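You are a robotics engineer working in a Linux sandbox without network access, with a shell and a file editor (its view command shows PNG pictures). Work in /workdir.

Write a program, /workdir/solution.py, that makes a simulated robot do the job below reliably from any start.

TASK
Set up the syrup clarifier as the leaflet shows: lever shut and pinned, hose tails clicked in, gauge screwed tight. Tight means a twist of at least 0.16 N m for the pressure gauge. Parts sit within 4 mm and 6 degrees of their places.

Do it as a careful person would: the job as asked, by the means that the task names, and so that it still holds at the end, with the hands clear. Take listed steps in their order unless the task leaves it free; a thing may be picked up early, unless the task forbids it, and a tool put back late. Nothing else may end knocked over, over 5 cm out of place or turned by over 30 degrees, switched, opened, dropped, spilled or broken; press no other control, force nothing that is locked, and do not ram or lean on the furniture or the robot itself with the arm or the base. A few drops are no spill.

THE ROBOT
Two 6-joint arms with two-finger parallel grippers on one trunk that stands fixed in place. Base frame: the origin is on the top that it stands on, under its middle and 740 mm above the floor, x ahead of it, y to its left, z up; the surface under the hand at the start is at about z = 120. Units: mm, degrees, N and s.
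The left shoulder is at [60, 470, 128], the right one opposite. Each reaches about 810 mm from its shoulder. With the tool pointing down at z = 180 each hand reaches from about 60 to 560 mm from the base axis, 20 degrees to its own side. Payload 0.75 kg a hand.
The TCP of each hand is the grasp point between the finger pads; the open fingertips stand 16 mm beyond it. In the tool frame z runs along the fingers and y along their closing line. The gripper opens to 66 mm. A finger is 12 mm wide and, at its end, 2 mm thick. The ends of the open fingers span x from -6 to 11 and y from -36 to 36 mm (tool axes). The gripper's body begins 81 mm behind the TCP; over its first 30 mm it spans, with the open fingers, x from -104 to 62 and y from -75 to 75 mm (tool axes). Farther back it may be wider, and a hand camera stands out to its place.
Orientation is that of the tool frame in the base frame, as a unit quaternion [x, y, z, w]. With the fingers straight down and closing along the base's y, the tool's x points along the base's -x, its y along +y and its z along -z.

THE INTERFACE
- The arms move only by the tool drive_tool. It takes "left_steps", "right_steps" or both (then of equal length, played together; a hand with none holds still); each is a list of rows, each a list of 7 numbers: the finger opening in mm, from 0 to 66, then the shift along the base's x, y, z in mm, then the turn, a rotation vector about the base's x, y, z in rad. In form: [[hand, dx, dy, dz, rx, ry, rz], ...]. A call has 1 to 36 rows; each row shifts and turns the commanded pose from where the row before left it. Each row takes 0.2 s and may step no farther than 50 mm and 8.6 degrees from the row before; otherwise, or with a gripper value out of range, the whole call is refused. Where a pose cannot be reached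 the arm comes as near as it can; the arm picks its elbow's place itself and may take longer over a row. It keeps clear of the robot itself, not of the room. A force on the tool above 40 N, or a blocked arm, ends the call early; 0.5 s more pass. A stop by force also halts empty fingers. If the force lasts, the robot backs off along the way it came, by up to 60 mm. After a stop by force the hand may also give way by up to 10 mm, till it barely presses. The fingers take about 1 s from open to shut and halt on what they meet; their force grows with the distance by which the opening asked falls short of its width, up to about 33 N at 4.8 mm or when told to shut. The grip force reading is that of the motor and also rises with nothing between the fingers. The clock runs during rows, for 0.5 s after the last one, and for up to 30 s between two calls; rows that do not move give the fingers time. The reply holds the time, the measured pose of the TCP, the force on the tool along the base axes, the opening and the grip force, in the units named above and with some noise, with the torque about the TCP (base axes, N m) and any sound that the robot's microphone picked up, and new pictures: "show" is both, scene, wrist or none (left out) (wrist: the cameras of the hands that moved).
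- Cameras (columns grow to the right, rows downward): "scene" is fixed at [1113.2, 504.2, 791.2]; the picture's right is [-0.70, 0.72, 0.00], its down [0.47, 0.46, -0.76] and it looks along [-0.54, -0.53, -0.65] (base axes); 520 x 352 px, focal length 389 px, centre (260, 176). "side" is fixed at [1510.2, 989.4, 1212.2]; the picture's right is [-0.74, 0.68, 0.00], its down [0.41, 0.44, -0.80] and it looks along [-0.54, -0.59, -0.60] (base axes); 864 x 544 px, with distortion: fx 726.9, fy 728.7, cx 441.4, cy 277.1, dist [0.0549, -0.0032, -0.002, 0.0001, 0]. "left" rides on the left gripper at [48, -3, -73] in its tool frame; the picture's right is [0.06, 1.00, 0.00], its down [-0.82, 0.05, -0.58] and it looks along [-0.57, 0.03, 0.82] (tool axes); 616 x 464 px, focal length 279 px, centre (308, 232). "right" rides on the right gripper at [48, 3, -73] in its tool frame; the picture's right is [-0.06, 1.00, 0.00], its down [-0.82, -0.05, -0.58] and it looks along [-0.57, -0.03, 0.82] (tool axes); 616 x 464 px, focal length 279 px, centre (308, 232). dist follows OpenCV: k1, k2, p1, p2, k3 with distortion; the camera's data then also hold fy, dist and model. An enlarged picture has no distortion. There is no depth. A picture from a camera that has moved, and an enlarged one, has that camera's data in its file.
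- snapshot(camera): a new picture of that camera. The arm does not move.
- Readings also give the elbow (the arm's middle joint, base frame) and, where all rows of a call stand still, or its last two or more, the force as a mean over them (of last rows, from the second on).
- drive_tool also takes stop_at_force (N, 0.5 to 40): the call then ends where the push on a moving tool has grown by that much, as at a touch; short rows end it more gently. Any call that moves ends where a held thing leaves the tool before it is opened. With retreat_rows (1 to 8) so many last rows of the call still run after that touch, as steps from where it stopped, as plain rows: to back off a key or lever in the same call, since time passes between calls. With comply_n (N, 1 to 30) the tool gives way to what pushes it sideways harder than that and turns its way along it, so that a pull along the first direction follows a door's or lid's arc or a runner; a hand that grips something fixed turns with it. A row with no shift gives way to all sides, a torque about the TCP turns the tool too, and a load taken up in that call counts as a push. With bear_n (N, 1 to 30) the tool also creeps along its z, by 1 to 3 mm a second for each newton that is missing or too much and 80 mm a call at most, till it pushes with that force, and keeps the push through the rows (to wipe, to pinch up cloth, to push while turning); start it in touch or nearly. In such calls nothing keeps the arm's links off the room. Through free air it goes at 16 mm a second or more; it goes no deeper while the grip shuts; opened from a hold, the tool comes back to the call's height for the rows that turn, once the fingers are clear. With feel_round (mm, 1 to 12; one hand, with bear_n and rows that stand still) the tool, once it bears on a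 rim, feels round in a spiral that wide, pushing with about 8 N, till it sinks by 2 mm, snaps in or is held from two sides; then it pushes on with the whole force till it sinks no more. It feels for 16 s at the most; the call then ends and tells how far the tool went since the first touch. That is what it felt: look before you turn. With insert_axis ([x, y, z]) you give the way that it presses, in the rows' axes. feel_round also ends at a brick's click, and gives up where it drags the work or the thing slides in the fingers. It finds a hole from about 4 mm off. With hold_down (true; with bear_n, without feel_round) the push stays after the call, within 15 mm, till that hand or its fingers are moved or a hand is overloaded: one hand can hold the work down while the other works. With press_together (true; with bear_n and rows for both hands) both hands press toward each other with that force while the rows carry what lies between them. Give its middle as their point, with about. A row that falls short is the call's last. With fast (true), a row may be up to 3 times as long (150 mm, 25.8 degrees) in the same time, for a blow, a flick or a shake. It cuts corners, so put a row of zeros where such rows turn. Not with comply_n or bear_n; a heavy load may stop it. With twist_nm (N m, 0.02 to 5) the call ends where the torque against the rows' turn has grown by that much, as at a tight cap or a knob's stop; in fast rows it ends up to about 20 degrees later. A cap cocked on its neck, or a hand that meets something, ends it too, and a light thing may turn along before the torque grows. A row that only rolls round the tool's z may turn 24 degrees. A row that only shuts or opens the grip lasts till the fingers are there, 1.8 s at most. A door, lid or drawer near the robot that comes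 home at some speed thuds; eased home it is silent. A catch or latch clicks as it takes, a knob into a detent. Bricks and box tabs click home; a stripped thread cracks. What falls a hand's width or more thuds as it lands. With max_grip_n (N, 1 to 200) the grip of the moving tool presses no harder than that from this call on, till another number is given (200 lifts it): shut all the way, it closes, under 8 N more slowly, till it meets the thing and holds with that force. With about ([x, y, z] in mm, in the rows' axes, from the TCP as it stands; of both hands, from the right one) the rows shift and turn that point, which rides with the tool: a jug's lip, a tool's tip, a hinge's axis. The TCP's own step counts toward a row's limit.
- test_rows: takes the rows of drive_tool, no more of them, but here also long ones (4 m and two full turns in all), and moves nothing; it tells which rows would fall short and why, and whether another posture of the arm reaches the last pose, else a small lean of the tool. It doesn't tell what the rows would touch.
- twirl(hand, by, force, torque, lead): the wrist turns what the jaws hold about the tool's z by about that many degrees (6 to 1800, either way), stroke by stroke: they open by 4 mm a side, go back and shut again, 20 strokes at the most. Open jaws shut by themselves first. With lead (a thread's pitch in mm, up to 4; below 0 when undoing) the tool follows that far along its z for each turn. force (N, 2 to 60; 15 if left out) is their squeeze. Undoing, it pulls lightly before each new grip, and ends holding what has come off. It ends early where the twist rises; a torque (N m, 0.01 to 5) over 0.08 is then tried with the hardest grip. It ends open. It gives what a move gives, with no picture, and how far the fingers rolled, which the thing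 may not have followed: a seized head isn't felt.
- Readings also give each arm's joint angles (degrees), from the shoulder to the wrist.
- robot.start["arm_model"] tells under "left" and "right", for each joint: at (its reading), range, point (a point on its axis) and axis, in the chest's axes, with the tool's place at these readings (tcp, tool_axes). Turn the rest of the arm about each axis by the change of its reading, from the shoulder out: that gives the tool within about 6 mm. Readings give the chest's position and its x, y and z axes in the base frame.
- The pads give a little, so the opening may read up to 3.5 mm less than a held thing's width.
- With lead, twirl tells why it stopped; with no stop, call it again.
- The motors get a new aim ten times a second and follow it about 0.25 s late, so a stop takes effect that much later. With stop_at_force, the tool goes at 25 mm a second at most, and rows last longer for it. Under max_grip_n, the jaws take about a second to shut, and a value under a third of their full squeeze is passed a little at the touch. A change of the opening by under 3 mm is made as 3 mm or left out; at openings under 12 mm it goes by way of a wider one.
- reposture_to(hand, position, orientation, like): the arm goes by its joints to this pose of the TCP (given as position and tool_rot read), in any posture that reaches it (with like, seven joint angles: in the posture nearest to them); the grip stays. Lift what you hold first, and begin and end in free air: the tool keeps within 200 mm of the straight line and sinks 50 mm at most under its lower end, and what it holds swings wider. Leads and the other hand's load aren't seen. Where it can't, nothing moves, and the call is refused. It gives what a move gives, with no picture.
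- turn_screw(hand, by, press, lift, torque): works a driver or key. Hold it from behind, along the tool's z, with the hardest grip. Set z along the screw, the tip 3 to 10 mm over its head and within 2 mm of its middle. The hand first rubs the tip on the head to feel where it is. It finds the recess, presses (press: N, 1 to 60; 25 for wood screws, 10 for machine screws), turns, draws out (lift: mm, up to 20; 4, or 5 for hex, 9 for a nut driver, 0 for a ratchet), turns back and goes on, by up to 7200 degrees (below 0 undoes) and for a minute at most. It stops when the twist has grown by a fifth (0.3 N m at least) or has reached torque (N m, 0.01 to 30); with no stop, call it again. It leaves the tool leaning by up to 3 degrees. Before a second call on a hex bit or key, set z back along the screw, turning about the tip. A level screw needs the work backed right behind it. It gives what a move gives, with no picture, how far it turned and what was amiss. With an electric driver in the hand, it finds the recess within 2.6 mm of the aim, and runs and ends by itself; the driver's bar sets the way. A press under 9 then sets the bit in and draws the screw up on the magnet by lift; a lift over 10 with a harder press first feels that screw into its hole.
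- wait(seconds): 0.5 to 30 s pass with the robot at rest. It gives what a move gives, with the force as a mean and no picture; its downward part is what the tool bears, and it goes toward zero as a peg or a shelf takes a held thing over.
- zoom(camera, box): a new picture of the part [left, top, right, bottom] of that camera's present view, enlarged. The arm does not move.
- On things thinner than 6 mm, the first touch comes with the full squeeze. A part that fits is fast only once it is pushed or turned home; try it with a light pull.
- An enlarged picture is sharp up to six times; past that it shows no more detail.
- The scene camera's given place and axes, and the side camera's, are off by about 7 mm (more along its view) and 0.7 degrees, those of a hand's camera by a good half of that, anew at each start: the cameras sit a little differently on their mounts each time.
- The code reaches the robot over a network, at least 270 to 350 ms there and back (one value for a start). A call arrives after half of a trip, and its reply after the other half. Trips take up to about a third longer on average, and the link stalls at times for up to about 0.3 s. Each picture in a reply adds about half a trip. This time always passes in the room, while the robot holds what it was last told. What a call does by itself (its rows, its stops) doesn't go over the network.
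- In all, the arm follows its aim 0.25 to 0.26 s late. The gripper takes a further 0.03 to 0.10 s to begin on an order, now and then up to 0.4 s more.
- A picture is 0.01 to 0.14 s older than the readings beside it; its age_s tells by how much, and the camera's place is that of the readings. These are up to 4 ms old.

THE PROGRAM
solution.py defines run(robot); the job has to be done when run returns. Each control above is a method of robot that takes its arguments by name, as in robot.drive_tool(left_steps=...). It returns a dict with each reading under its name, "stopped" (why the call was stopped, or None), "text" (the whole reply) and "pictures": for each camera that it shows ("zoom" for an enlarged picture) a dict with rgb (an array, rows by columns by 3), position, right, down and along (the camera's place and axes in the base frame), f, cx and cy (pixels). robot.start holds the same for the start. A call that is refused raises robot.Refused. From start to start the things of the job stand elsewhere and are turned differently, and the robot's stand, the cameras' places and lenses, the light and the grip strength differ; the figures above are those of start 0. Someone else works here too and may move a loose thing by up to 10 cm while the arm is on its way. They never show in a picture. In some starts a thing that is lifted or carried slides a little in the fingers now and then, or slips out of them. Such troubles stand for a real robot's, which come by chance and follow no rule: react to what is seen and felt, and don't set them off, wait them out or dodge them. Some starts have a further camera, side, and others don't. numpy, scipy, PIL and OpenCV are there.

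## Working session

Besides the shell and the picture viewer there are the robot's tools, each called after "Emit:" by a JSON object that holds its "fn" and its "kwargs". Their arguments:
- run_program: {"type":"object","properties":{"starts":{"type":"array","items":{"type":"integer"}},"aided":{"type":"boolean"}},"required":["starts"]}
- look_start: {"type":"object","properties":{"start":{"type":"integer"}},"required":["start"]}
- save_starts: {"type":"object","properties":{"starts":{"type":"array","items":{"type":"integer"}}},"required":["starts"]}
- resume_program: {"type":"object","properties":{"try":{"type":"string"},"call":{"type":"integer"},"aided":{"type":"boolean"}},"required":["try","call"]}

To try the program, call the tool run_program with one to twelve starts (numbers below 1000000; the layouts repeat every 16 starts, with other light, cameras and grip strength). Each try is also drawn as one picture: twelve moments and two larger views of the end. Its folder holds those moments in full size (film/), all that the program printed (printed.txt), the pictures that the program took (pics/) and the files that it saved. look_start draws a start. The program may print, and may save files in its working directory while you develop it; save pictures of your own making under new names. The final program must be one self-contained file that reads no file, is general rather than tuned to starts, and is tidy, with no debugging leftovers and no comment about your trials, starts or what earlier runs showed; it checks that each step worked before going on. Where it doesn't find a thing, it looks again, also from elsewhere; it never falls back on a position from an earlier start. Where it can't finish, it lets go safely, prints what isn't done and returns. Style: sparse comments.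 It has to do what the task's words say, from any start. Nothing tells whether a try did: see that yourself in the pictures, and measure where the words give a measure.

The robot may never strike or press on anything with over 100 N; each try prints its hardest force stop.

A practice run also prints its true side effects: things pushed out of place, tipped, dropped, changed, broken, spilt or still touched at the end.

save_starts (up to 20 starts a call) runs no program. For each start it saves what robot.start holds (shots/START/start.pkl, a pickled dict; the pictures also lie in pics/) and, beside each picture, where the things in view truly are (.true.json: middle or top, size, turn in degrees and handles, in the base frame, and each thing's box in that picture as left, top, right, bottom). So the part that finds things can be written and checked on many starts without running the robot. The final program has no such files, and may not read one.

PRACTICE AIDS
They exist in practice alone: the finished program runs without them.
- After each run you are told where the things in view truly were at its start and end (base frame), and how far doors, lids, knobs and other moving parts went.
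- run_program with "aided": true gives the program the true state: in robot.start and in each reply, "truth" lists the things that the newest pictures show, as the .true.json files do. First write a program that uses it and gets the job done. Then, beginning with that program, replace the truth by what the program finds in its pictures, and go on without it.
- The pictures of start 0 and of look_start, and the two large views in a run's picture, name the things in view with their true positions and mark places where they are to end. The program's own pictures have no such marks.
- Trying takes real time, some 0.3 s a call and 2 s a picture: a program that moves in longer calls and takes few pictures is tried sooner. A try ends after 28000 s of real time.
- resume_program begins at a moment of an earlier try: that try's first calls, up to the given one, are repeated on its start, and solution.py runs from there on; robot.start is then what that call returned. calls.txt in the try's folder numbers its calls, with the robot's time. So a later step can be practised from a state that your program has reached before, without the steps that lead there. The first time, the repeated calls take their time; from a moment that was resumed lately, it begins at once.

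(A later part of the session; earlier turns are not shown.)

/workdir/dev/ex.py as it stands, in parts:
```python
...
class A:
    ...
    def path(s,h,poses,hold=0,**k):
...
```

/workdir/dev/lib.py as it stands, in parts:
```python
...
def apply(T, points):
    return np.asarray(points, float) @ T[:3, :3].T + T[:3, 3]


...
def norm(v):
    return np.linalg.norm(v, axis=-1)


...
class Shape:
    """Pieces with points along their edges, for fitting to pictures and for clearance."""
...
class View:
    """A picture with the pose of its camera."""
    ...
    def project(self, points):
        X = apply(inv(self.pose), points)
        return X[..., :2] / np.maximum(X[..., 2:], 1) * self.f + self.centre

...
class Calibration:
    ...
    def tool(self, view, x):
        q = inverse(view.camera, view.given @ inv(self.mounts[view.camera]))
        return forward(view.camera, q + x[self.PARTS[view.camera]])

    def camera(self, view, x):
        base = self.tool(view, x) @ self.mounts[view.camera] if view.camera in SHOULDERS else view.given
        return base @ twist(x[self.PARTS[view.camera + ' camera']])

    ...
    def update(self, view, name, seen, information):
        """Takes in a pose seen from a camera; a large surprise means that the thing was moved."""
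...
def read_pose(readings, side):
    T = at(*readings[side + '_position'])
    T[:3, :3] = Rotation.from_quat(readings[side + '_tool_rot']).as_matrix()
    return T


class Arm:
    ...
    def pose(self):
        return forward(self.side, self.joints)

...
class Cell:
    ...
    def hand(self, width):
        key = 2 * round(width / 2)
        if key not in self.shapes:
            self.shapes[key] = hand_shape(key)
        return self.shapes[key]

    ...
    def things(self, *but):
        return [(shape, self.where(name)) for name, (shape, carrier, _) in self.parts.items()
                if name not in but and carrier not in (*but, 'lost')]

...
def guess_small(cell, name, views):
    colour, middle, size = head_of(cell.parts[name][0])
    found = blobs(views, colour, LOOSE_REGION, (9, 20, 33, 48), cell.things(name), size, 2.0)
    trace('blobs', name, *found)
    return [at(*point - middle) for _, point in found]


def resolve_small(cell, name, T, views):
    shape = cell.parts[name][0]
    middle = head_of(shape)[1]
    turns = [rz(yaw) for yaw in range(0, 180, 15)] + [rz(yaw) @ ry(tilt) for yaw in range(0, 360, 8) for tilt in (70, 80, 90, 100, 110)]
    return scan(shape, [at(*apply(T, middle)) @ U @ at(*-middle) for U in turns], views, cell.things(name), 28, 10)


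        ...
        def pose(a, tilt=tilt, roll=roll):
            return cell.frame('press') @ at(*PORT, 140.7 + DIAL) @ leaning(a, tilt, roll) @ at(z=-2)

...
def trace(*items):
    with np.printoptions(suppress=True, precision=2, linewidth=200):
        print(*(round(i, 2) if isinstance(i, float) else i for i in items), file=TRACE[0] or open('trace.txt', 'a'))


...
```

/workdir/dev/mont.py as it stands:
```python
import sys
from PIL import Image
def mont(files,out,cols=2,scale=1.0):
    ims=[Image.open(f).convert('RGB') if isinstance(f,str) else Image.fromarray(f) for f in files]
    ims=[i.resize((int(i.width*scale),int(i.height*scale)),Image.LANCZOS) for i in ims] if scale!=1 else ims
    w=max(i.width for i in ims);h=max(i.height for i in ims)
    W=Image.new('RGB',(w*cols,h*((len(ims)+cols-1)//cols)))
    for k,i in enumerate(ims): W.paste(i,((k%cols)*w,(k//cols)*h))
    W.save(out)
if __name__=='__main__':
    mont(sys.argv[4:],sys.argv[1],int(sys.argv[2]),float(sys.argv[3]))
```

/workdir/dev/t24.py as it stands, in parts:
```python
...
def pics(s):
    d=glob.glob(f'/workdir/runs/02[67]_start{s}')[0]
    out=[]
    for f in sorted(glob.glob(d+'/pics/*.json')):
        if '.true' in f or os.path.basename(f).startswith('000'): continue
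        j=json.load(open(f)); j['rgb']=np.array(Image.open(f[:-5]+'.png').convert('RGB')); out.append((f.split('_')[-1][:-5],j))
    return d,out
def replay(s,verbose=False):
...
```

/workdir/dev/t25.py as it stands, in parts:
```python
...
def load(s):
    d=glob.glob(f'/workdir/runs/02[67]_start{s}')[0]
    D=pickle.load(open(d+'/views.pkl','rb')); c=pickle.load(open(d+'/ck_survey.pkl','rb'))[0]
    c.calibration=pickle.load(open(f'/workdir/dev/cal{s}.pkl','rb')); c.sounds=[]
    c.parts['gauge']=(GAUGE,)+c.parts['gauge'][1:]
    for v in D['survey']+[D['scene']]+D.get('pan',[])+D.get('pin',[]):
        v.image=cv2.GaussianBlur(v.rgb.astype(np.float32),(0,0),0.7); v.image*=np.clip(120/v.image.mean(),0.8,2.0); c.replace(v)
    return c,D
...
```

View /workdir/runs/035_start57/film.png

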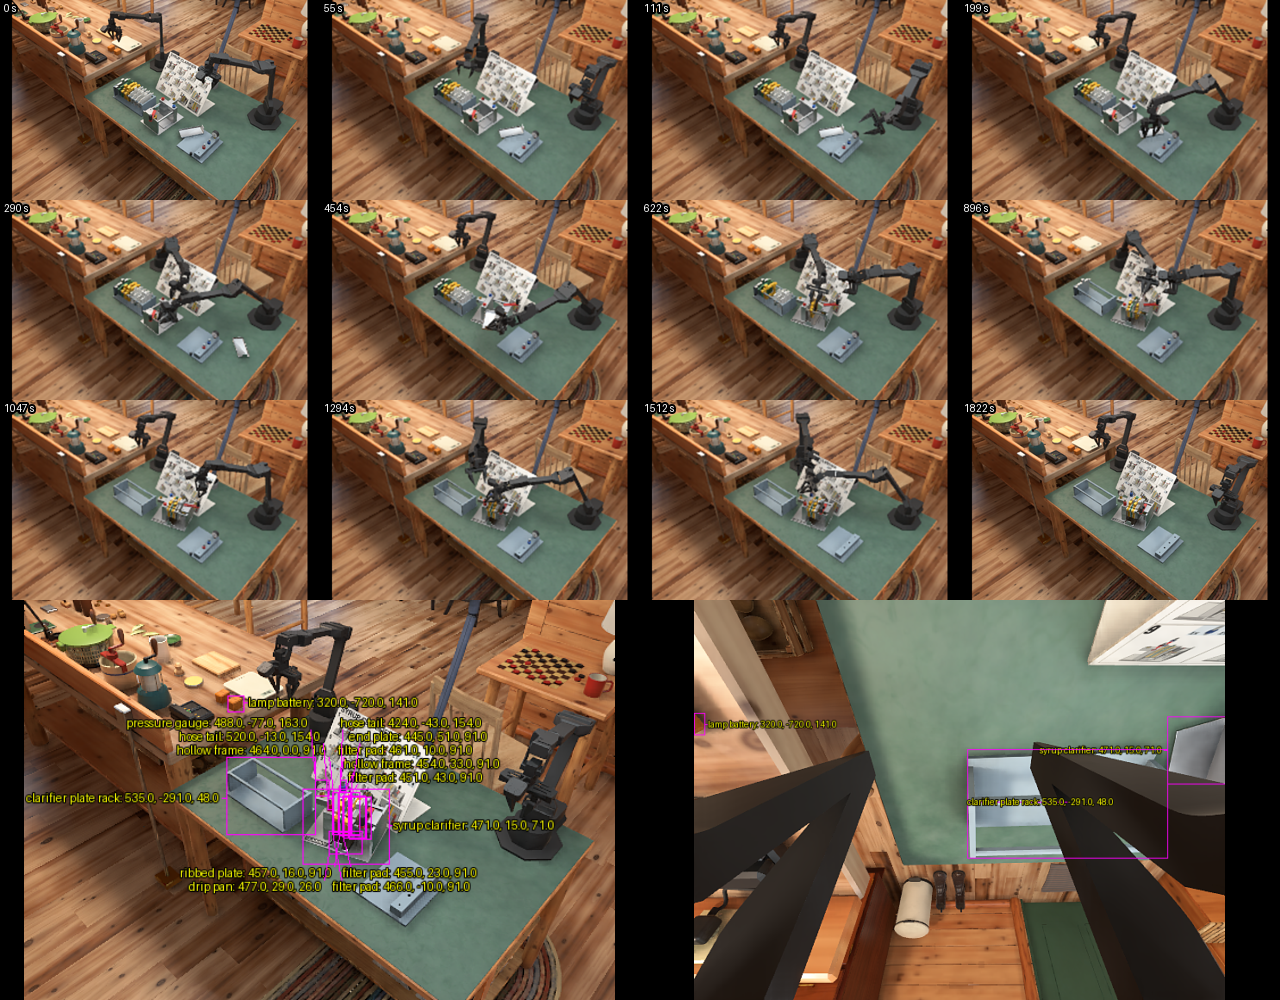

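```bash
cd /workdir; sed -n '/^DONE 5/,$p' runs/035_start48/trace.txt | head -30 | cut -c1-200; echo; grep -E "^seek pin|^blobs" runs/035_start48/trace.txt | cut -c1-200; echo ==49;  sed -n '/^DONE 1/,/^DONE 2/p' runs/035_start49/trace.txt | grep -v "^drag\|travel\|anchored" | head -50 | cut -c1-200; sed -n '/^DONE 5/,$p' runs/035_start49/trace.txt | grep -v "travel\|anchored"| head -50 | cut -c1-200
```

```text
DONE 5 shutting the lever 501 971.7
CHECKPOINT 5 call 501 t 971.7
   travel left False [ 0.38 -0.12  2.02]
   travel left False [ 0.56  1.54 -0.2 ]
   travel left False [ 1.06  0.08 -1.01]
blobs pin (np.float32(0.8382426), array([496.,  56.,  33.])) (np.float32(0.80897915), array([502.,   0.,   9.])) (np.float32(0.8037301), array([520.,  22.,  48.]))
TROUBLE pinning the lever Trouble('the left hand finds no place to look from') 507 
   travel left False [1.01 0.5  0.05]
observe press scene True 7.17 0.76 [ 1.7   0.1   0.4  -0.17 -0.07 -0.23]
observe rack scene True 7.47 0.72 [ 1.11 -0.91  1.82 -0.06  0.82 -0.21]
observe tray scene True 7.39 0.87 [-0.07  1.39 -2.43 -0.17 -0.15 -0.12]
   travel left False [ 0.86  0.7  -0.12]
   travel left False [ 0.31  0.72 -0.2 ]
blobs pin (np.float32(0.8510163), array([498.,  54.,  33.])) (np.float32(0.8240862), array([514.,  14.,  33.])) (np.float32(0.7891233), array([496.,  84.,  48.]))
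TROUBLE pinning the lever Trouble('the left hand finds no place to look from') 518 
   travel left False [ 1.83 -1.36  1.45]
observe press scene True 7.16 0.78 [ 0.24 -0.32  0.36 -0.19 -0.15 -0.01]
observe rack scene True 7.4 0.78 [-3.41 -0.6   1.31 -0.07  0.79  0.18]
observe tray scene True 7.4 0.85 [-0.5   0.67 -1.87 -0.14 -0.2   0.01]
   travel left False [-0.57  2.18 -0.33]
   travel left False [ 2.15 -0.69 -0.4 ]
blobs pin (np.float32(0.8257291), array([498.,  54.,  33.])) (np.float32(0.7916052), array([514.,  10.,  33.])) (np.float32(0.7719295), array([498.,  84.,  48.]))
TROUBLE pinning the lever Trouble('the left hand finds no place to look from') 529 
   travel left False [ 3.1  -1.57  1.24]
observe press scene True 7.16 0.78 [ 0.16 -0.37  0.33 -0.19 -0.2  -0.02]
observe rack scene True 7.39 0.78 [-0.07 -0.24  0.85 -0.11  0.75  0.11]
observe tray scene True 7.4 0.85 [-0.56  0.66 -1.88 -0.11 -0.2  -0.01]
   travel left False [-0.16  1.69  0.81]
   travel left False [ 1.    1.33 -0.59]
blobs pin (np.float32(0.832293), array([498.,  52.,  33.])) (np.float32(0.8054341), array([514.,   8.,  33.])) (np.float32(0.77537143), array([502.,  78.,  48.]))

blobs pin (np.float32(0.8153112), array([516., 130.,   9.])) (np.float32(0.774755), array([610., 356.,  20.])) (np.float32(0.6437355), array([560., 150.,  48.]))
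blobs pin (np.float32(0.8382426), array([496.,  56.,  33.])) (np.float32(0.80897915), array([502.,   0.,   9.])) (np.float32(0.8037301), array([520.,  22.,  48.]))
blobs pin (np.float32(0.8510163), array([498.,  54.,  33.])) (np.float32(0.8240862), array([514.,  14.,  33.])) (np.float32(0.7891233), array([496.,  84.,  48.]))
blobs pin (np.float32(0.8257291), array([498.,  54.,  33.])) (np.float32(0.7916052), array([514.,  10.,  33.])) (np.float32(0.7719295), array([498.,  84.,  48.]))
blobs pin (np.float32(0.832293), array([498.,  52.,  33.])) (np.float32(0.8054341), array([514.,   8.,  33.])) (np.float32(0.77537143), array([502.,  78.,  48.]))
blobs pin (np.float32(0.8216215), array([498.,  52.,  33.])) (np.float32(0.8184581), array([522.,  18.,  48.])) (np.float32(0.7921468), array([502.,   0.,   9.]))
blobs pin (np.float32(0.83085215), array([498.,  52.,  33.])) (np.float32(0.8080614), array([516.,   8.,  33.])) (np.float32(0.7759145), array([504.,  76.,  48.]))
==49
DONE 1 clearing the table 87 250.2
CHECKPOINT 1 call 87 t 250.2
observe tray left False 2.3 1.0 [ 0.59 -0.71 -0.45 -0.03 -0.07 -0.01]
observe tray left False 1.65 0.71 [-0.17 -0.48 -0.26 -0.01 -0.01 -0.03]
seek pin 0.18 [449.22 210.42   8.23] -174.98 97.93
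blobs pin (np.float32(0.5676785), array([458., 176.,  48.])) (np.float32(0.5104298), array([424., 116.,   9.])) (np.float32(0.49393904), array([444., 234.,  20.]))
seek pin 0.23 [454.7  155.78  15.09] 168.05 70.55
seek pin 0.29 [452.26 136.05  11.1 ] -17.36 92.54
blobs pin (np.float32(0.5777617), array([486., 366.,  48.])) (np.float32(0.5715196), array([582., 102.,  48.])) (np.float32(0.5548582), array([696., 358.,   9.]))
observe tray left False 1.85 0.8 [-0.8   0.57 -0.58 -0.07  0.1  -0.03]
observe tray left False 1.78 0.75 [-1.67  0.79 -0.5   0.15  0.03 -0.05]
seek pin 0.43 [473.76 360.11  54.59] 6.96 92.16
blobs pin (np.float32(0.5102933), array([480., 358.,  48.])) (np.float32(0.47567338), array([670., 264.,  48.])) (np.float32(0.43572634), array([456., 400.,   9.]))
seek pin 0.39 [473.07 362.57  56.83] 6.62 91.63
seek pin 0.35 [671.97 282.83  18.74] 125.04 85.89
seek pin 0.46 [595.59 128.06  24.68] -4.94 99.89
blobs pin (np.float32(0.63383377), array([516.,   2.,  20.])) (np.float32(0.58629435), array([516., -24.,   9.])) (np.float32(0.55251706), array([582., 110.,  20.]))
seek pin 0.4 [521.1  -17.66  12.22] 4.04 110.44
seek pin 0.44 [524.44 -25.49   6.52] 10.03 81.82
TROUBLE bringing the press within reach Trouble('the left hand finds no place to look from') 106 
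observe press scene True 7.5 0.85 [ 1.68  2.59 -0.47 -0.15 -0.15 -0.28]
observe rack scene True 7.83 0.82 [ 0.99  1.    2.83  0.02 -0.02 -0.22]
observe tray scene True 7.56 0.76 [-2.17  1.63 -3.14 -0.14 -0.14 -0.09]
press off [418.  14. 112.] [116.16  35.32  55.63]
held [(47.9, 48), (32.6, 32)]
observe press scene True 9.03 0.85 [ 0.2  -1.4   0.35 -0.02 -0.26  1.19]
press off [418.  14. 112.] [24.91 16.36 13.14]
held [(47.9, 48), (41.1, 33)]
observe press scene True 8.99 0.86 [-1.13 -1.24 -0.11  0.1  -0.12 -1.1 ]
press off [418.  14. 112.] [ 4.11 -2.69 -1.9 ]
DONE 2 bringing the press within reach 148 422.0
DONE 5 shutting the lever 686 1297.4
CHECKPOINT 5 call 686 t 1297.4
blobs pin (np.float32(0.80830276), array([456.,  18.,  20.])) (np.float32(0.80491436), array([438.,  56.,  20.])) (np.float32(0.79287136), array([448.,  94.,  48.]))
TROUBLE pinning the lever Trouble('the left hand finds no place to look from') 692 
observe press scene True 7.3 0.78 [-0.66  1.95 -0.84 -0.03 -0.05 -0.06]
observe rack scene True 7.65 0.67 [-2.37  0.67  1.18 -0.05  0.48 -0.08]
observe tray scene True 7.53 0.76 [-1.26  1.09 -1.97 -0.17 -0.17  0.01]
blobs pin (np.float32(0.8187862), array([450.,  94.,  48.])) (np.float32(0.81236553), array([454.,  16.,  20.])) (np.float32(0.7910344), array([444.,  70.,  33.]))
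TROUBLE pinning the lever Trouble('the left hand finds no place to look from') 703 
observe press scene True 7.28 0.78 [-0.51  0.69 -0.76  0.01 -0.09  0.  ]
observe rack scene True 7.54 0.69 [ 0.23 -0.29  0.84 -0.09  0.41  0.05]
observe tray scene True 7.52 0.75 [-1.16  0.92 -1.78 -0.15 -0.19  0.01]
blobs pin (np.float32(0.8482533), array([454.,  96.,  48.])) (np.float32(0.83967304), array([442.,  74.,  33.])) (np.float32(0.81504667), array([456.,  16.,  20.]))
seek pin 0.44 [462.16  63.73  58.36] 48.82 81.71
blobs pin (np.float32(0.8467127), array([356., 148.,  48.])) (np.float32(0.81170213), array([484.,  54.,  48.])) (np.float32(0.78345776), array([482., 104.,  33.]))
seek pin 0.61 [356.48 143.06  47.89] 82.19 96.79
plan pin 0.41 tilts 39.25 14.11 grip [-9.52 -7.99  9.86] [0.75 0.63 0.17] to [520.99 536.95   8.1 ]
refit pin 0.1 [-0.03  0.12 -0.12 -0.16  0.02  0.  ]
refit pin 0.11 [-0.03  0.16 -0.2  -0.36 -0.01  0.  ]
TROUBLE pinning the lever Trouble('the pin is not where it should be') 720 
observe press scene True 7.27 0.79 [-0.33  0.49 -0.63  0.01 -0.1  -0.01]
observe rack scene True 7.54 0.69 [-0.55 -0.18  0.4  -0.21  0.13 -0.01]
observe tray scene True 7.52 0.76 [-1.12  0.89 -1.72 -0.14 -0.19  0.  ]
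seek pin 0.25 [337.07 123.8   20.82] 176.08 80.66
blobs pin (np.float32(0.5556626), array([358., 134.,  20.])) (np.float32(0.5510194), array([330., 116.,   9.])) (np.float32(0.5106623), array([338., 148.,  48.]))
seek pin 0.35 [363.14  97.23  17.49] -67.93 112.4
seek pin 0.32 [312.5  106.25  13.62] -72.06 66.79
blobs pin (np.float32(0.8074697), array([454.,  16.,  20.])) (np.float32(0.80391276), array([440.,  74.,  20.])) (np.float32(0.7892199), array([470.,  42.,  48.]))
TROUBLE pinning the lever Trouble('the left hand finds no place to look from') 738 
observe press scene True 7.28 0.79 [-0.01  0.18 -0.24 -0.02 -0.13 -0.02]
observe rack scene True 7.52 0.7 [ 0.08 -0.21  0.22 -0.29  0.16  0.05]
observe tray scene True 7.52 0.76 [-1.06  0.85 -1.64 -0.13 -0.19 -0.  ]
blobs pin (np.float32(0.8048073), array([442.,  72.,  33.])) (np.float32(0.7935961), array([454.,  94.,  48.])) (np.float32(0.7568182), array([470.,  42.,  48.]))
TROUBLE pinning the lever Trouble('the left hand finds no place to look from') 749 
observe press scene True 7.28 0.79 [-0.09  0.18 -0.25 -0.02 -0.13 -0.  ]
observe rack scene True 7.52 0.69 [ 0.24 -0.28  0.33 -0.23  0.14  0.02]
observe tray scene True 7.51 0.75 [-1.02  0.81 -1.58 -0.11 -0.19 -0.  ]
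blobs pin (np.float32(0.82233864), array([456.,  16.,  20.])) (np.float32(0.8001472), array([452.,  92.,  48.])) (np.float32(0.777397), array([438.,  54.,  20.]))
TROUBLE pinning the lever Trouble('the left hand finds no place to look from') 760 
```

```bash
cd /workdir; for s in 48 49 50 51 52 53 54 55 56 57 58 59; do echo == $s; sed -n '1,/^DONE 1/p' runs/035_start$s/trace.txt | grep -E "^(seek|blobs|pan guess)" | sed 's/np.float32//g; s/array//g' | cut -c1-170; done
```

```text
== 48
blobs pin ((0.8153112), ([516., 130.,   9.])) ((0.774755), ([610., 356.,  20.])) ((0.6437355), ([560., 150.,  48.]))
pan guess 0.69 [503.55 215.62  10.16]
seek pan 0.6 [504.18 214.64  31.37] 43.71 0.67
== 49
blobs pin ((0.6420057), ([468., 192.,  33.])) ((0.6267737), ([468., 166.,   9.])) ((0.5749803), ([486., 366.,  48.]))
seek pin 0.49 [489.86 209.06  15.81] -176.65 72.03
pan guess 0.74 [531.9  240.94   5.71]
seek pan 0.62 [533.71 245.98  31.48] -78.66 1.2
== 50
blobs pin ((0.8297231), ([614., 282.,   9.])) ((0.76284844), ([718.,  44.,  33.])) ((0.6862368), ([522., 298.,  20.]))
seek pin 0.74 [601.15 286.04  14.44] 163.79 111.54
pan guess 0.62 [470.35 251.42  12.15]
seek pan 0.65 [469.37 249.89  32.51] -81.63 0.36
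== 51
blobs pin ((0.7649029), ([540., 148.,  20.])) ((0.6066951), ([668., 146.,  20.])) ((0.55260384), ([690., 134.,   9.]))
seek pin 0.7 [526.56 140.46  19.81] -98.11 90.81
pan guess 0.65 [646.09 108.76   9.12]
seek pan 0.63 [651.41 109.05  32.4 ] 69.0 7.61
== 52
blobs pin ((0.8299689), ([560.,  80.,   9.])) ((0.8135237), ([652., 350.,  20.])) ((0.6637271), ([454., 224.,   9.]))
seek pin 0.53 [546.66 101.14  13.62] 115.51 111.82
pan guess 0.63 [516.64 162.43  11.46]
pan guess 0.57 [605.95 308.91   1.83]
pan guess 0.4 [715.61 214.94   7.36]
seek pan 0.6 [515.76 162.76  31.34] -122.68 1.19
== 53
blobs pin ((0.80101717), ([390., 278.,  20.])) ((0.74616796), ([536., 284.,  48.])) ((0.69807446), ([576., 272.,  48.]))
seek pin 0.77 [388.15 265.3   18.48] -140.0 91.08
pan guess 0.7 [476.39 382.02  -2.47]
pan guess 0.62 [557.95 222.74   4.8 ]
seek pan 0.0 [485.79 382.84  20.25] 86.67 2.59
seek pan 0.68 [559.84 224.49  29.18] 71.32 6.88
== 54
blobs pin ((0.8078599), ([546., 180.,  20.])) ((0.68322587), ([442., 314.,  33.])) ((0.6225377), ([484., 312.,  20.]))
seek pin 0.77 [545.52 183.15  21.02] 165.33 0.84
pan guess 0.6 [458.21 271.09   3.63]
pan guess 0.3 [386.01 268.67   7.74]
seek pan 0.6 [452.68 272.5   31.51] -90.52 0.61
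== 55
blobs pin ((0.6641892), ([620., 164.,   9.])) ((0.66028416), ([472., 370.,  20.])) ((0.64481777), ([458., 160.,   9.]))
seek pin 0.34 [600.31 177.28  30.43] -107.98 101.45
blobs pin ((0.6043281), ([612., 142.,   9.])) ((0.45936176), ([540., 136.,  48.])) ((0.4568268), ([552.,  90.,   9.]))
seek pin 0.41 [593.51 140.96  11.14] 179.97 100.93
seek pin 0.17 [564.58  99.23  57.11] 98.1 78.23
seek pin 0.69 [466.14 380.79   8.25] 17.47 89.17
pan guess 0.79 [538.97 165.    10.34]
seek pan 0.75 [537.71 160.68  29.81] -87.48 16.07
== 56
blobs pin ((0.7973015), ([664., 350.,  33.])) ((0.7210214), ([548., 146.,   9.])) ((0.5565137), ([480., 288.,  48.]))
seek pin 0.89 [663.4  352.99  21.31] 74.31 0.05
pan guess 0.7 [634.06 148.25  10.54]
seek pan 0.71 [631.67 143.48  30.62] -92.82 13.87
== 57
blobs pin ((0.8443999), ([654., 306.,  20.])) ((0.50796926), ([696.,  66.,  48.])) ((0.49048746), ([460., 362.,  33.]))
seek pin 0.82 [647.49 304.71  21.86] 133.89 0.76
pan guess 0.66 [502.12 192.64   9.75]
seek pan 0.71 [501.23 194.8   32.16] -122.92 0.97
== 58
blobs pin ((0.7925064), ([516., 344.,  33.])) ((0.5576194), ([520., 368.,  20.])) ((0.5420882), ([490., 344.,  48.]))
seek pin 0.53 [513.67 359.19  18.66] -26.46 89.58
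pan guess 0.73 [541.03 211.3    9.98]
seek pan 0.66 [541.21 212.93  31.82] 79.13 3.29
== 59
blobs pin ((0.71548134), ([446., 334.,  33.])) ((0.60151863), ([442., 360.,  20.])) ((0.52714884), ([682., 208.,   9.]))
seek pin 0.79 [446.07 338.68  20.95] 14.58 0.42
pan guess 0.63 [606.23 173.97  10.77]
seek pan 0.65 [607.93 169.43  28.49] 90.26 13.81
```

```bash
cd /workdir; ls runs/035_start49/ | head -100 | tr '\n' ' '; ls runs/035_start49/pics | wc -l; ls runs/035_start49/pics | head -70 | tr '\n' ' '; du -sh runs/035_start49; cat dev/truth.py; cat dev/t25.py
```

```text
calls.txt ck_0.pkl ck_1.pkl ck_2.pkl ck_3.pkl ck_4.pkl ck_5.pkl end_7a588.png end_7b611.png film film.png frame_4a235.png frame_4b260.png frame_5a489.png frame_5a513.png frame_5b537.png lever-89.png lever16.png lever30.png log.pkl missingpin720.png pad_0a550.png pad_0b574.png pad_1a454.png pad_1b477.png pad_2a274.png pad_2a298.png pad_2a323.png pad_2a378.png pad_2b402.png pad_3a204.png pad_3b223.png pics printed.txt ribbed_6a416.png ribbed_6b440.png seekpan152.png seekpan66.png seekpin102.png seekpin106.png seekpin56.png seekpin718.png seekpin732.png seekpin92.png seepan180.png seepan190.png solution.py takeend_7576.png takeframe_4225.png takeframe_5479.png takepad_0539.png takepad_1442.png takepad_2262.png takepad_2368.png takepad_3193.png takepan154.png takepan68.png takeribbed_6404.png trace.txt 264
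000_left.json 000_left.png 000_right.json 000_right.png 000_scene.json 000_scene.png 000_side.json 000_side.png 003_left.json 003_left.png 007_right.json 007_right.png 008_zoom.json 008_zoom.png 009_zoom.json 009_zoom.png 011_zoom.json 011_zoom.png 013_zoom.json 013_zoom.png 016_right.json 016_right.png 019_right.json 019_right.png 022_right.json 022_right.png 024_right.json 024_right.png 028_right.json 028_right.png 032_right.json 032_right.png 035_right.json 035_right.png 039_left.json 039_left.png 043_left.json 043_left.png 048_left.json 048_left.png 052_left.json 052_left.png 056_left.json 056_left.png 059_left.json 059_left.png 063_left.json 063_left.png 066_zoom.json 066_zoom.png 068_left.json 068_left.png 070_left.json 070_left.png 073_zoom.json 073_zoom.png 075_zoom.json 075_zoom.png 078_zoom.json 078_zoom.png 080_left.json 080_left.png 082_left.json 082_left.png 085_zoom.json 085_zoom.png 087_zoom.json 087_zoom.png 090_left.json 090_left.png 133M	runs/035_start49
import sys,json,glob; sys.path.insert(0,'/workdir/dev')
from harness import *
from mont import mont
lib.TRACE[0]=sys.stdout
np.set_printoptions(suppress=True,precision=2,linewidth=200)
def truth(s):
    d={}
    for f in sorted(glob.glob(f'/workdir/shots/{s}/pics/*.true.json')):
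        j=json.load(open(f)); j=j if isinstance(j,list) else j.get('things',j)
        for t in j: d.setdefault(t['name'],t)
    return d
def start(s): return pickle.load(open(f'/workdir/shots/{s}/start.pkl','rb'))
if __name__=='__main__':
    for s in range(16):
        d=truth(s); print(s,{k:(v['centre'],v.get('yaw')) for k,v in d.items() if 'clarifier' in k or 'tray' in k or 'stand' in k}); 
    print(sorted({k for s in range(16) for k in truth(s)}))
    print(truth(5)['clarifier leaflet'],truth(5)['lock pin'],truth(5)['syrup clarifier'])
def offline(s,cls=Cell):
    L=pickle.load(open('/workdir/dev/layouts.pkl','rb'))[s]
    class R: pass
    R.start=start(s); c=cls(R)
    for k in REGIONS: c.calibration.loosen(k,0,0,L[k])
    c.parts['leaflet']=(LEAFLET,None,L['leaflet'])
    for a in (c.left,c.right):
        T=PARKED[a.side]; c.readings[a.side+'_position']=T[:3,3]; c.readings[a.side+'_tool_rot']=Rotation.from_matrix(T[:3,:3]).as_quat(); a.halt()
    return c
from truth import *
def load(s):
    d=glob.glob(f'/workdir/runs/02[67]_start{s}')[0]
    D=pickle.load(open(d+'/views.pkl','rb')); c=pickle.load(open(d+'/ck_survey.pkl','rb'))[0]
    c.calibration=pickle.load(open(f'/workdir/dev/cal{s}.pkl','rb')); c.sounds=[]
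    c.parts['gauge']=(GAUGE,)+c.parts['gauge'][1:]
    for v in D['survey']+[D['scene']]+D.get('pan',[])+D.get('pin',[]):
        v.image=cv2.GaussianBlur(v.rgb.astype(np.float32),(0,0),0.7); v.image*=np.clip(120/v.image.mean(),0.8,2.0); c.replace(v)
    return c,D
if __name__=='__main__':
    for key in ('scene','pin'):
        ims=[]
        for s in range(16):
            c,D=load(s); v=D[key] if key=='scene' else D.get(key,[D['scene']])[0]
            im=cv2.resize(v.rgb,(480,325 if key=='scene' else 360),interpolation=cv2.INTER_AREA).copy(); cv2.putText(im,str(s),(5,25),0,0.9,(255,255,0),2); ims.append(im)
            if key=='pin': print(s,[(D['truth'][k]['centre'],D['truth'][k]['tilt'],D['truth'][k]['foot_top_z']) for k in('drip pan','lock pin') if k in D['truth']])
        cv2.imwrite(f'/workdir/pics/{key}.png',np.vstack([np.hstack(ims[i:i+4]) for i in range(0,16,4)])[...,::-1])
```

```bash
cd /workdir; python3 dev/mont.py pics/a.png 4 0.62 $(ls runs/035_start{49,52}/seekpin* | head -6) runs/035_start58/seekpin* runs/035_start50/seekpin* | tail -1; ls runs/035_start{49,52,58,50}/seekpin*
```

```text
runs/035_start49/seekpin102.png
runs/035_start49/seekpin106.png
runs/035_start49/seekpin56.png
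runs/035_start49/seekpin718.png
runs/035_start49/seekpin732.png
runs/035_start49/seekpin92.png
runs/035_start50/seekpin554.png
runs/035_start50/seekpin57.png
runs/035_start50/seekpin578.png
runs/035_start52/seekpin54.png
runs/035_start52/seekpin85.png
runs/035_start52/seekpin95.png
runs/035_start58/seekpin525.png
runs/035_start58/seekpin53.png
runs/035_start58/seekpin550.png
```

View /workdir/pics/a.png

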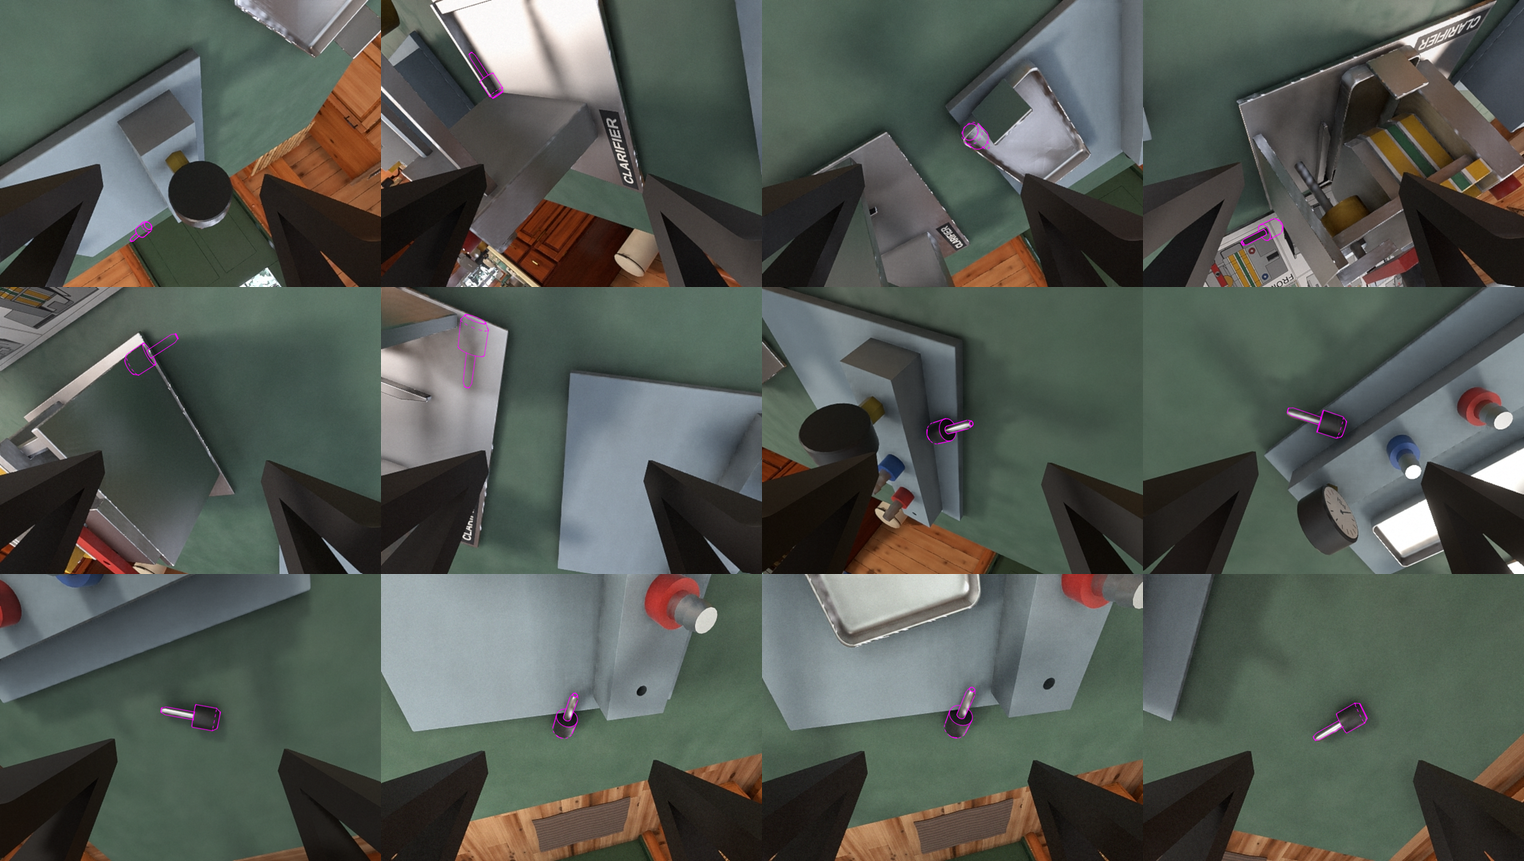

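```bash
cd /workdir; cat runs/035_start49/pics/066_zoom.json; echo; head -70 runs/035_start49/calls.txt | tail -28 | cut -c1-160
cat > dev/replay.py <<'E'
from truth import *
import io
from PIL import Image
class Run:
    def __init__(s,name):
        s.d=f'/workdir/runs/{name}'; s.log=pickle.load(open(s.d+'/log.pkl','rb'))
        s.pics={}
        for f in sorted(glob.glob(s.d+'/pics/*.png')):
            n,k=os.path.basename(f)[:-4].split('_'); s.pics.setdefault(int(n),[]).append((k,f))
        s.calls={int(l.split()[0].rstrip(':.')):l for l in open(s.d+'/calls.txt') if l.split() and l.split()[0].rstrip(':.').isdigit()}
    def cell(s,ck,n=None):
        c,k,start=pickle.load(open(f'{s.d}/ck_{ck}.pkl','rb'))
        class R: pass
        R.start=start; R.n=k; R.Refused=KeyError; c.robot=R
        for key,(sh,ca,T) in c.parts.items():
            new={'press':PRESS,'rack':RACK,'tray':TRAY,'lever':LEVER,'gauge':GAUGE,'leaflet':LEAFLET,'pin':PIN,'pan':PAN,**TAILS}.get(key) or PLATES[key.split()[0]]
            c.parts[key]=(new,ca,T)
        if n: s.at(c,n)
        return c
    def at(s,c,n):
        e=[e for e in s.log if e['n']<=n][-1]; c.readings.update(e['r']); c.robot.n=n
        for h in SHOULDERS:
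            a=getattr(c,h); a.aim=e[h]['aim']; a.opening=a.width
    def view(s,c,n,camera=None):
        s.at(c,n); k,f=s.pics[n][0]; j=json.load(open(f[:-4]+'.json'))
        pic=dict(j); pic['rgb']=np.array(Image.open(f).convert('RGB'))
        if k=='zoom':
            k=min(('scene','left','right'),key=lambda h: norm(np.array(j['position'])-(c.scene.given[:3,3] if h=='scene' else read_pose(c.readings,h)[:3,3])))
        v=View(k,pic); arm=getattr(c,k) if k in SHOULDERS else None
        v.pose=c.calibration.camera(v,c.calibration.x)
        v.hands=[(c.hand(a.width),a.pose) for a in (c.left,c.right) if a is not arm]
        if arm: v.hands.append((Shape(c.hand(arm.width).pieces[5:],20),c.calibration.tool(v,c.calibration.x)))
        v.n=n
        return v
E
```

```text
{"position": [1219.8, 1184.8, 1150.7], "right": [-0.8711, 0.4911, 0.0], "down": [0.2915, 0.517, -0.8048], "along": [-0.3953, -0.7011, -0.5935], "f": 1268.0, "cx": 147.4, "cy": -23.8, "age_s": 0.101}
43 144.7 s snapshot
44 153.2 s drive_tool
45 155.8 s drive_tool
46 156.1 s snapshot
47 162.1 s drive_tool
48 162.6 s zoom
49 165.8 s drive_tool
50 166.1 s snapshot
51 168.9 s drive_tool
52 169.2 s snapshot
53 174.7 s drive_tool
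54 175.0 s zoom
55 178.2 s drive_tool
56 178.5 s zoom
57 185.2 s drive_tool
58 185.5 s zoom
59 188.7 s drive_tool
60 189.0 s snapshot
61 192.0 s drive_tool
62 192.3 s snapshot
63 200.3 s drive_tool
64 200.6 s zoom
65 203.7 s drive_tool
66 204.1 s zoom
67 214.5 s drive_tool
68 214.8 s snapshot
69 217.0 s drive_tool
70 218.6 s drive_tool
```

```bash
cd /workdir; grep -cE "snapshot|zoom" runs/035_start49/calls.txt; ls runs/035_start49/pics/*.png | wc -l;  grep -E "snapshot|zoom" runs/035_start49/calls.txt | head -24 | tr '\n' ';'; echo; ls runs/035_start49/pics | grep png | head -28 | tr '\n' ' '; python3 - <<'E'
import pickle,sys
sys.path.insert(0,'/workdir/dev')
L=pickle.load(open('/workdir/runs/035_start49/log.pkl','rb'))
print([(e['n'],e['name'],e['k'].get('camera')) for e in L[:30]])
E
```

```text
128
132
3 4.8 s snapshot;6 10.2 s snapshot;7 10.9 s zoom;8 15.2 s zoom;9 20.9 s zoom;10 23.5 s zoom;12 27.4 s snapshot;14 32.7 s snapshot;16 39.8 s snapshot;18 44.1 s snapshot;21 55.0 s snapshot;24 67.3 s snapshot;26 74.1 s snapshot;29 82.6 s snapshot;32 92.9 s snapshot;35 109.6 s snapshot;38 124.2 s snapshot;41 137.9 s snapshot;43 144.7 s snapshot;46 156.1 s snapshot;48 162.6 s zoom;50 166.1 s snapshot;52 169.2 s snapshot;54 175.0 s zoom;
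000_left.png 000_right.png 000_scene.png 000_side.png 003_left.png 007_right.png 008_zoom.png 009_zoom.png 011_zoom.png 013_zoom.png 016_right.png 019_right.png 022_right.png 024_right.png 028_right.png 032_right.png 035_right.png 039_left.png 043_left.png 048_left.png 052_left.png 056_left.png 059_left.png 063_left.png 066_zoom.png 068_left.png 070_left.png 073_zoom.png [(1, 'drive_tool', None), (2, 'reposture_to', None), (4, 'drive_tool', None), (5, 'reposture_to', None), (11, 'drive_tool', None), (13, 'drive_tool', None), (15, 'drive_tool', None), (17, 'drive_tool', None), (19, 'drive_tool', None), (20, 'drive_tool', None), (22, 'drive_tool', None), (23, 'drive_tool', None), (25, 'drive_tool', None), (27, 'drive_tool', None), (28, 'drive_tool', None), (30, 'drive_tool', None), (31, 'drive_tool', None), (33, 'drive_tool', None), (34, 'drive_tool', None), (36, 'drive_tool', None), (37, 'drive_tool', None), (39, 'drive_tool', None), (40, 'drive_tool', None), (42, 'drive_tool', None), (44, 'drive_tool', None), (45, 'drive_tool', None), (47, 'drive_tool', None), (49, 'drive_tool', None), (51, 'drive_tool', None), (53, 'drive_tool', None)]
```

```bash
cd /workdir; python3 - <<'E'
p='dev/replay.py'; s=open(p).read()
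a=s.index("        s.pics={}"); b=s.index("    def cell")
s=s[:a]+"""        files=[f for f in sorted(glob.glob(s.d+'/pics/*.png'),key=lambda f:int(os.path.basename(f).split('_')[0])) if '/000_' not in f]
        ns=[int(l.split()[0]) for l in open(s.d+'/calls.txt') if l.split()[-1] in('snapshot','zoom')]
        s.pics={n:[(os.path.basename(f)[:-4].split('_')[1],f)] for n,f in zip(ns[-len(files):],files)}
    def before(s,n,k): return [m for m in sorted(s.pics) if m<=n][-k:]
"""+s[b:]
open(p,'w').write(s)
E
cat > dev/t43.py <<'E'
from replay import *
import re
PINS={48:(622,363,19),49:(682,353,12),50:(591,286,14),51:(525,139,19),52:(637,345,21),53:(386,269,19),54:(545,190,21),55:(468,377,8),56:(672,348,21),57:(646,310,21),58:(516,358,19),59:(445,342,21)}
if __name__=='__main__':
  for s in map(int,sys.argv[1:]):
    r=Run(f'035_start{s}'); n0=pickle.load(open(r.d+'/ck_0.pkl','rb'))[1]
    c=r.cell(0); ns=[m for m in sorted(r.pics) if m>n0][:3]; views=[r.view(c,n) for n in ns]
    ims=[]
    for v in views:
        im=cv2.resize(v.rgb,(500,int(500*v.size[1]/v.size[0]))).copy(); u=v.project(np.array(PINS[s],float))*500/v.size[0]
        cv2.circle(im,tuple(u.astype(int)),22,(255,0,255),1); ims.append(np.pad(im,((0,380-len(im)),(0,0),(0,0))))
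    cv2.imwrite(f'/workdir/pics/w{s}.png',np.hstack(ims)[...,::-1])
E
cd dev; python3 t43.py 48 49 52 55; python3 mont.py ../pics/a.png 1 0.9 ../pics/w{48,49,52,55}.png
```

```text
(no output)
```

View /workdir/pics/a.png

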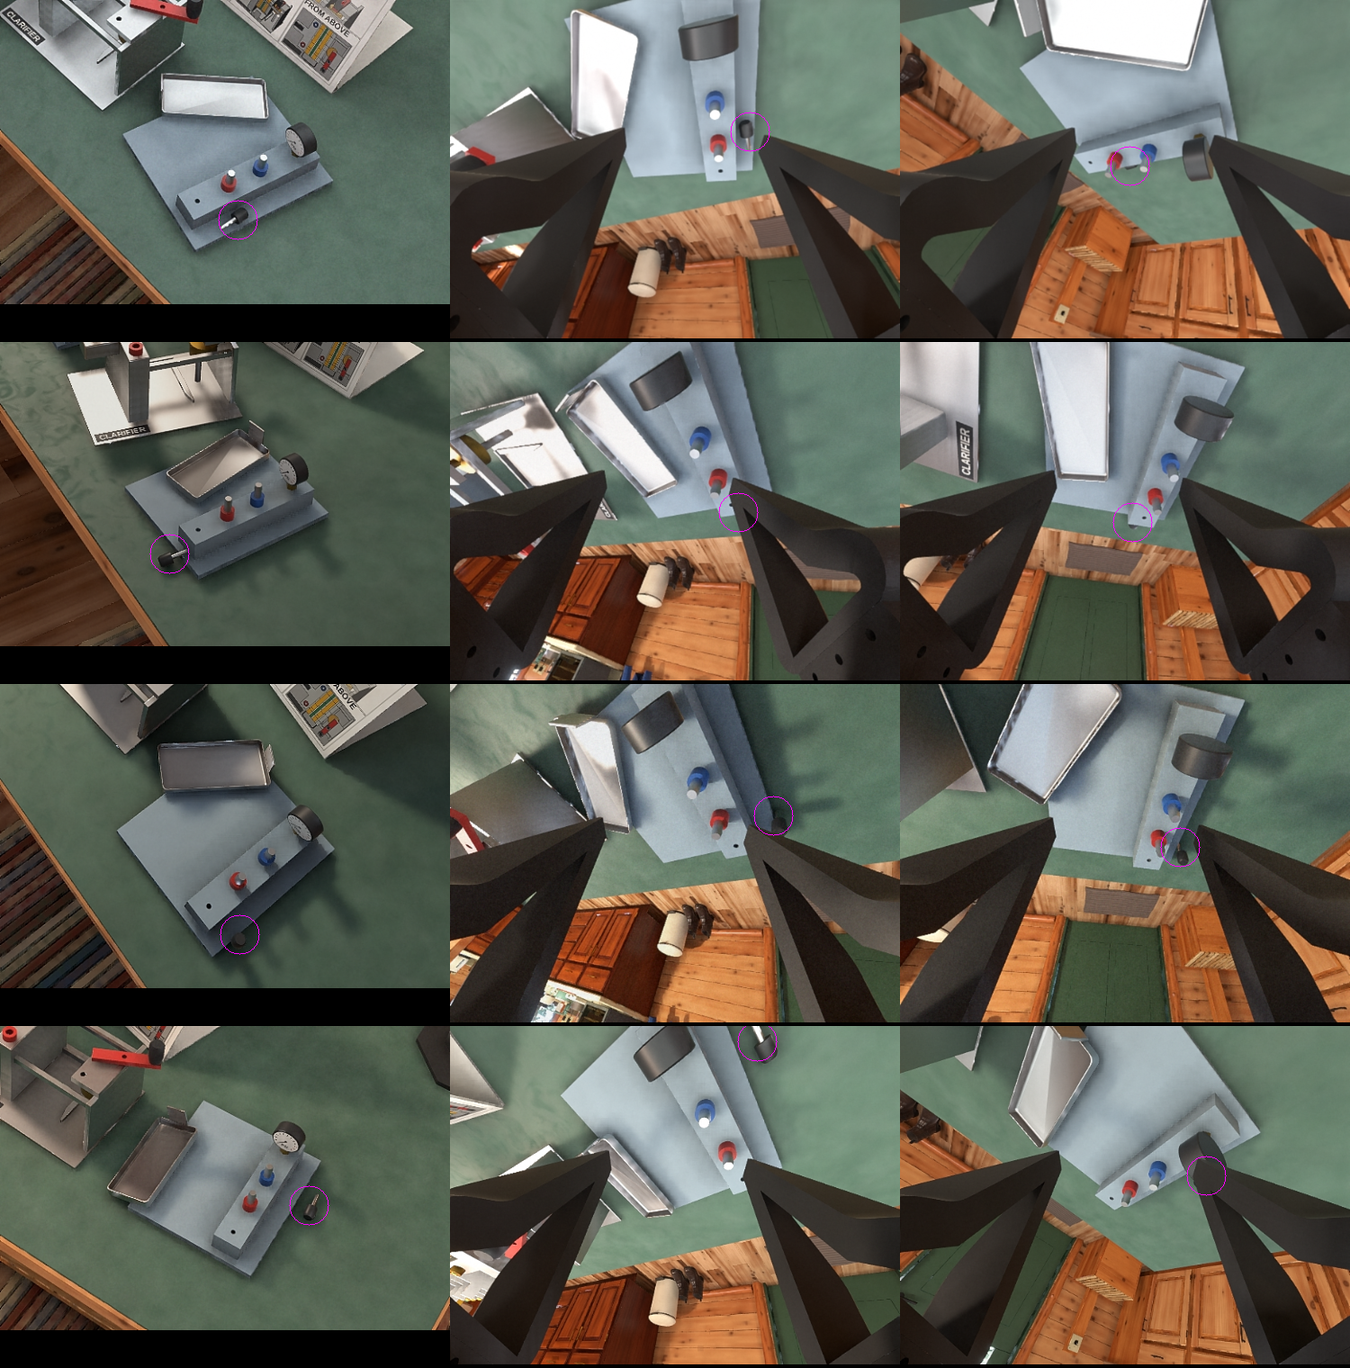

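```bash
cd /workdir/dev; cat > t44.py <<'E'
from t43 import *
out=[]
for s in map(int,sys.argv[2:]):
    r=Run(f'035_start{s}'); txt=open(r.d+'/trace.txt').read()
    done={int(m[0]):int(m[1]) for m in re.findall(r'CHECKPOINT (\d+) call (\d+)',txt)}
    for f in sorted(glob.glob(r.d+'/seekpin*.png')):
        n=int(re.findall(r'seekpin(\d+)',f)[0]); ck=max(k for k,v in done.items() if v<n)
        c=r.cell(ck); c.put('pin','lost'); lib.TRACE[0]=io.StringIO()
        views=[r.view(c,m) for m in r.before(n,2)]
        # where the two views aim
        A=sum(np.eye(3)-np.outer(d,d) for d in [ (v.pose[:3,:3]@np.r_[(v.size/2-v.centre)/v.f,1])/norm(np.r_[(v.size/2-v.centre)/v.f,1]) for v in views])
        gs=guess_small(c,'pin',views)
        for T in gs[:3]:
            U,share=resolve_small(c,'pin',T,views)
            out.append((s,n,U,share,views,c.things('pin')))
            print(s,n,round(share,2),apply(U,PIN.middle).round(),PINS[s],flush=True)
pickle.dump(out,open(f'/tmp/pinset{sys.argv[1]}.pkl','wb'))
E
time (python3 t44.py a 48 49 50 51 52 53 > /tmp/a.txt & python3 t44.py b 54 55 56 57 58 59 > /tmp/b.txt; wait); cat /tmp/a.txt /tmp/b.txt | wc -l
```

```text
96
real	1m29.001s
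user	2m47.889s
sys	0m2.122s
```

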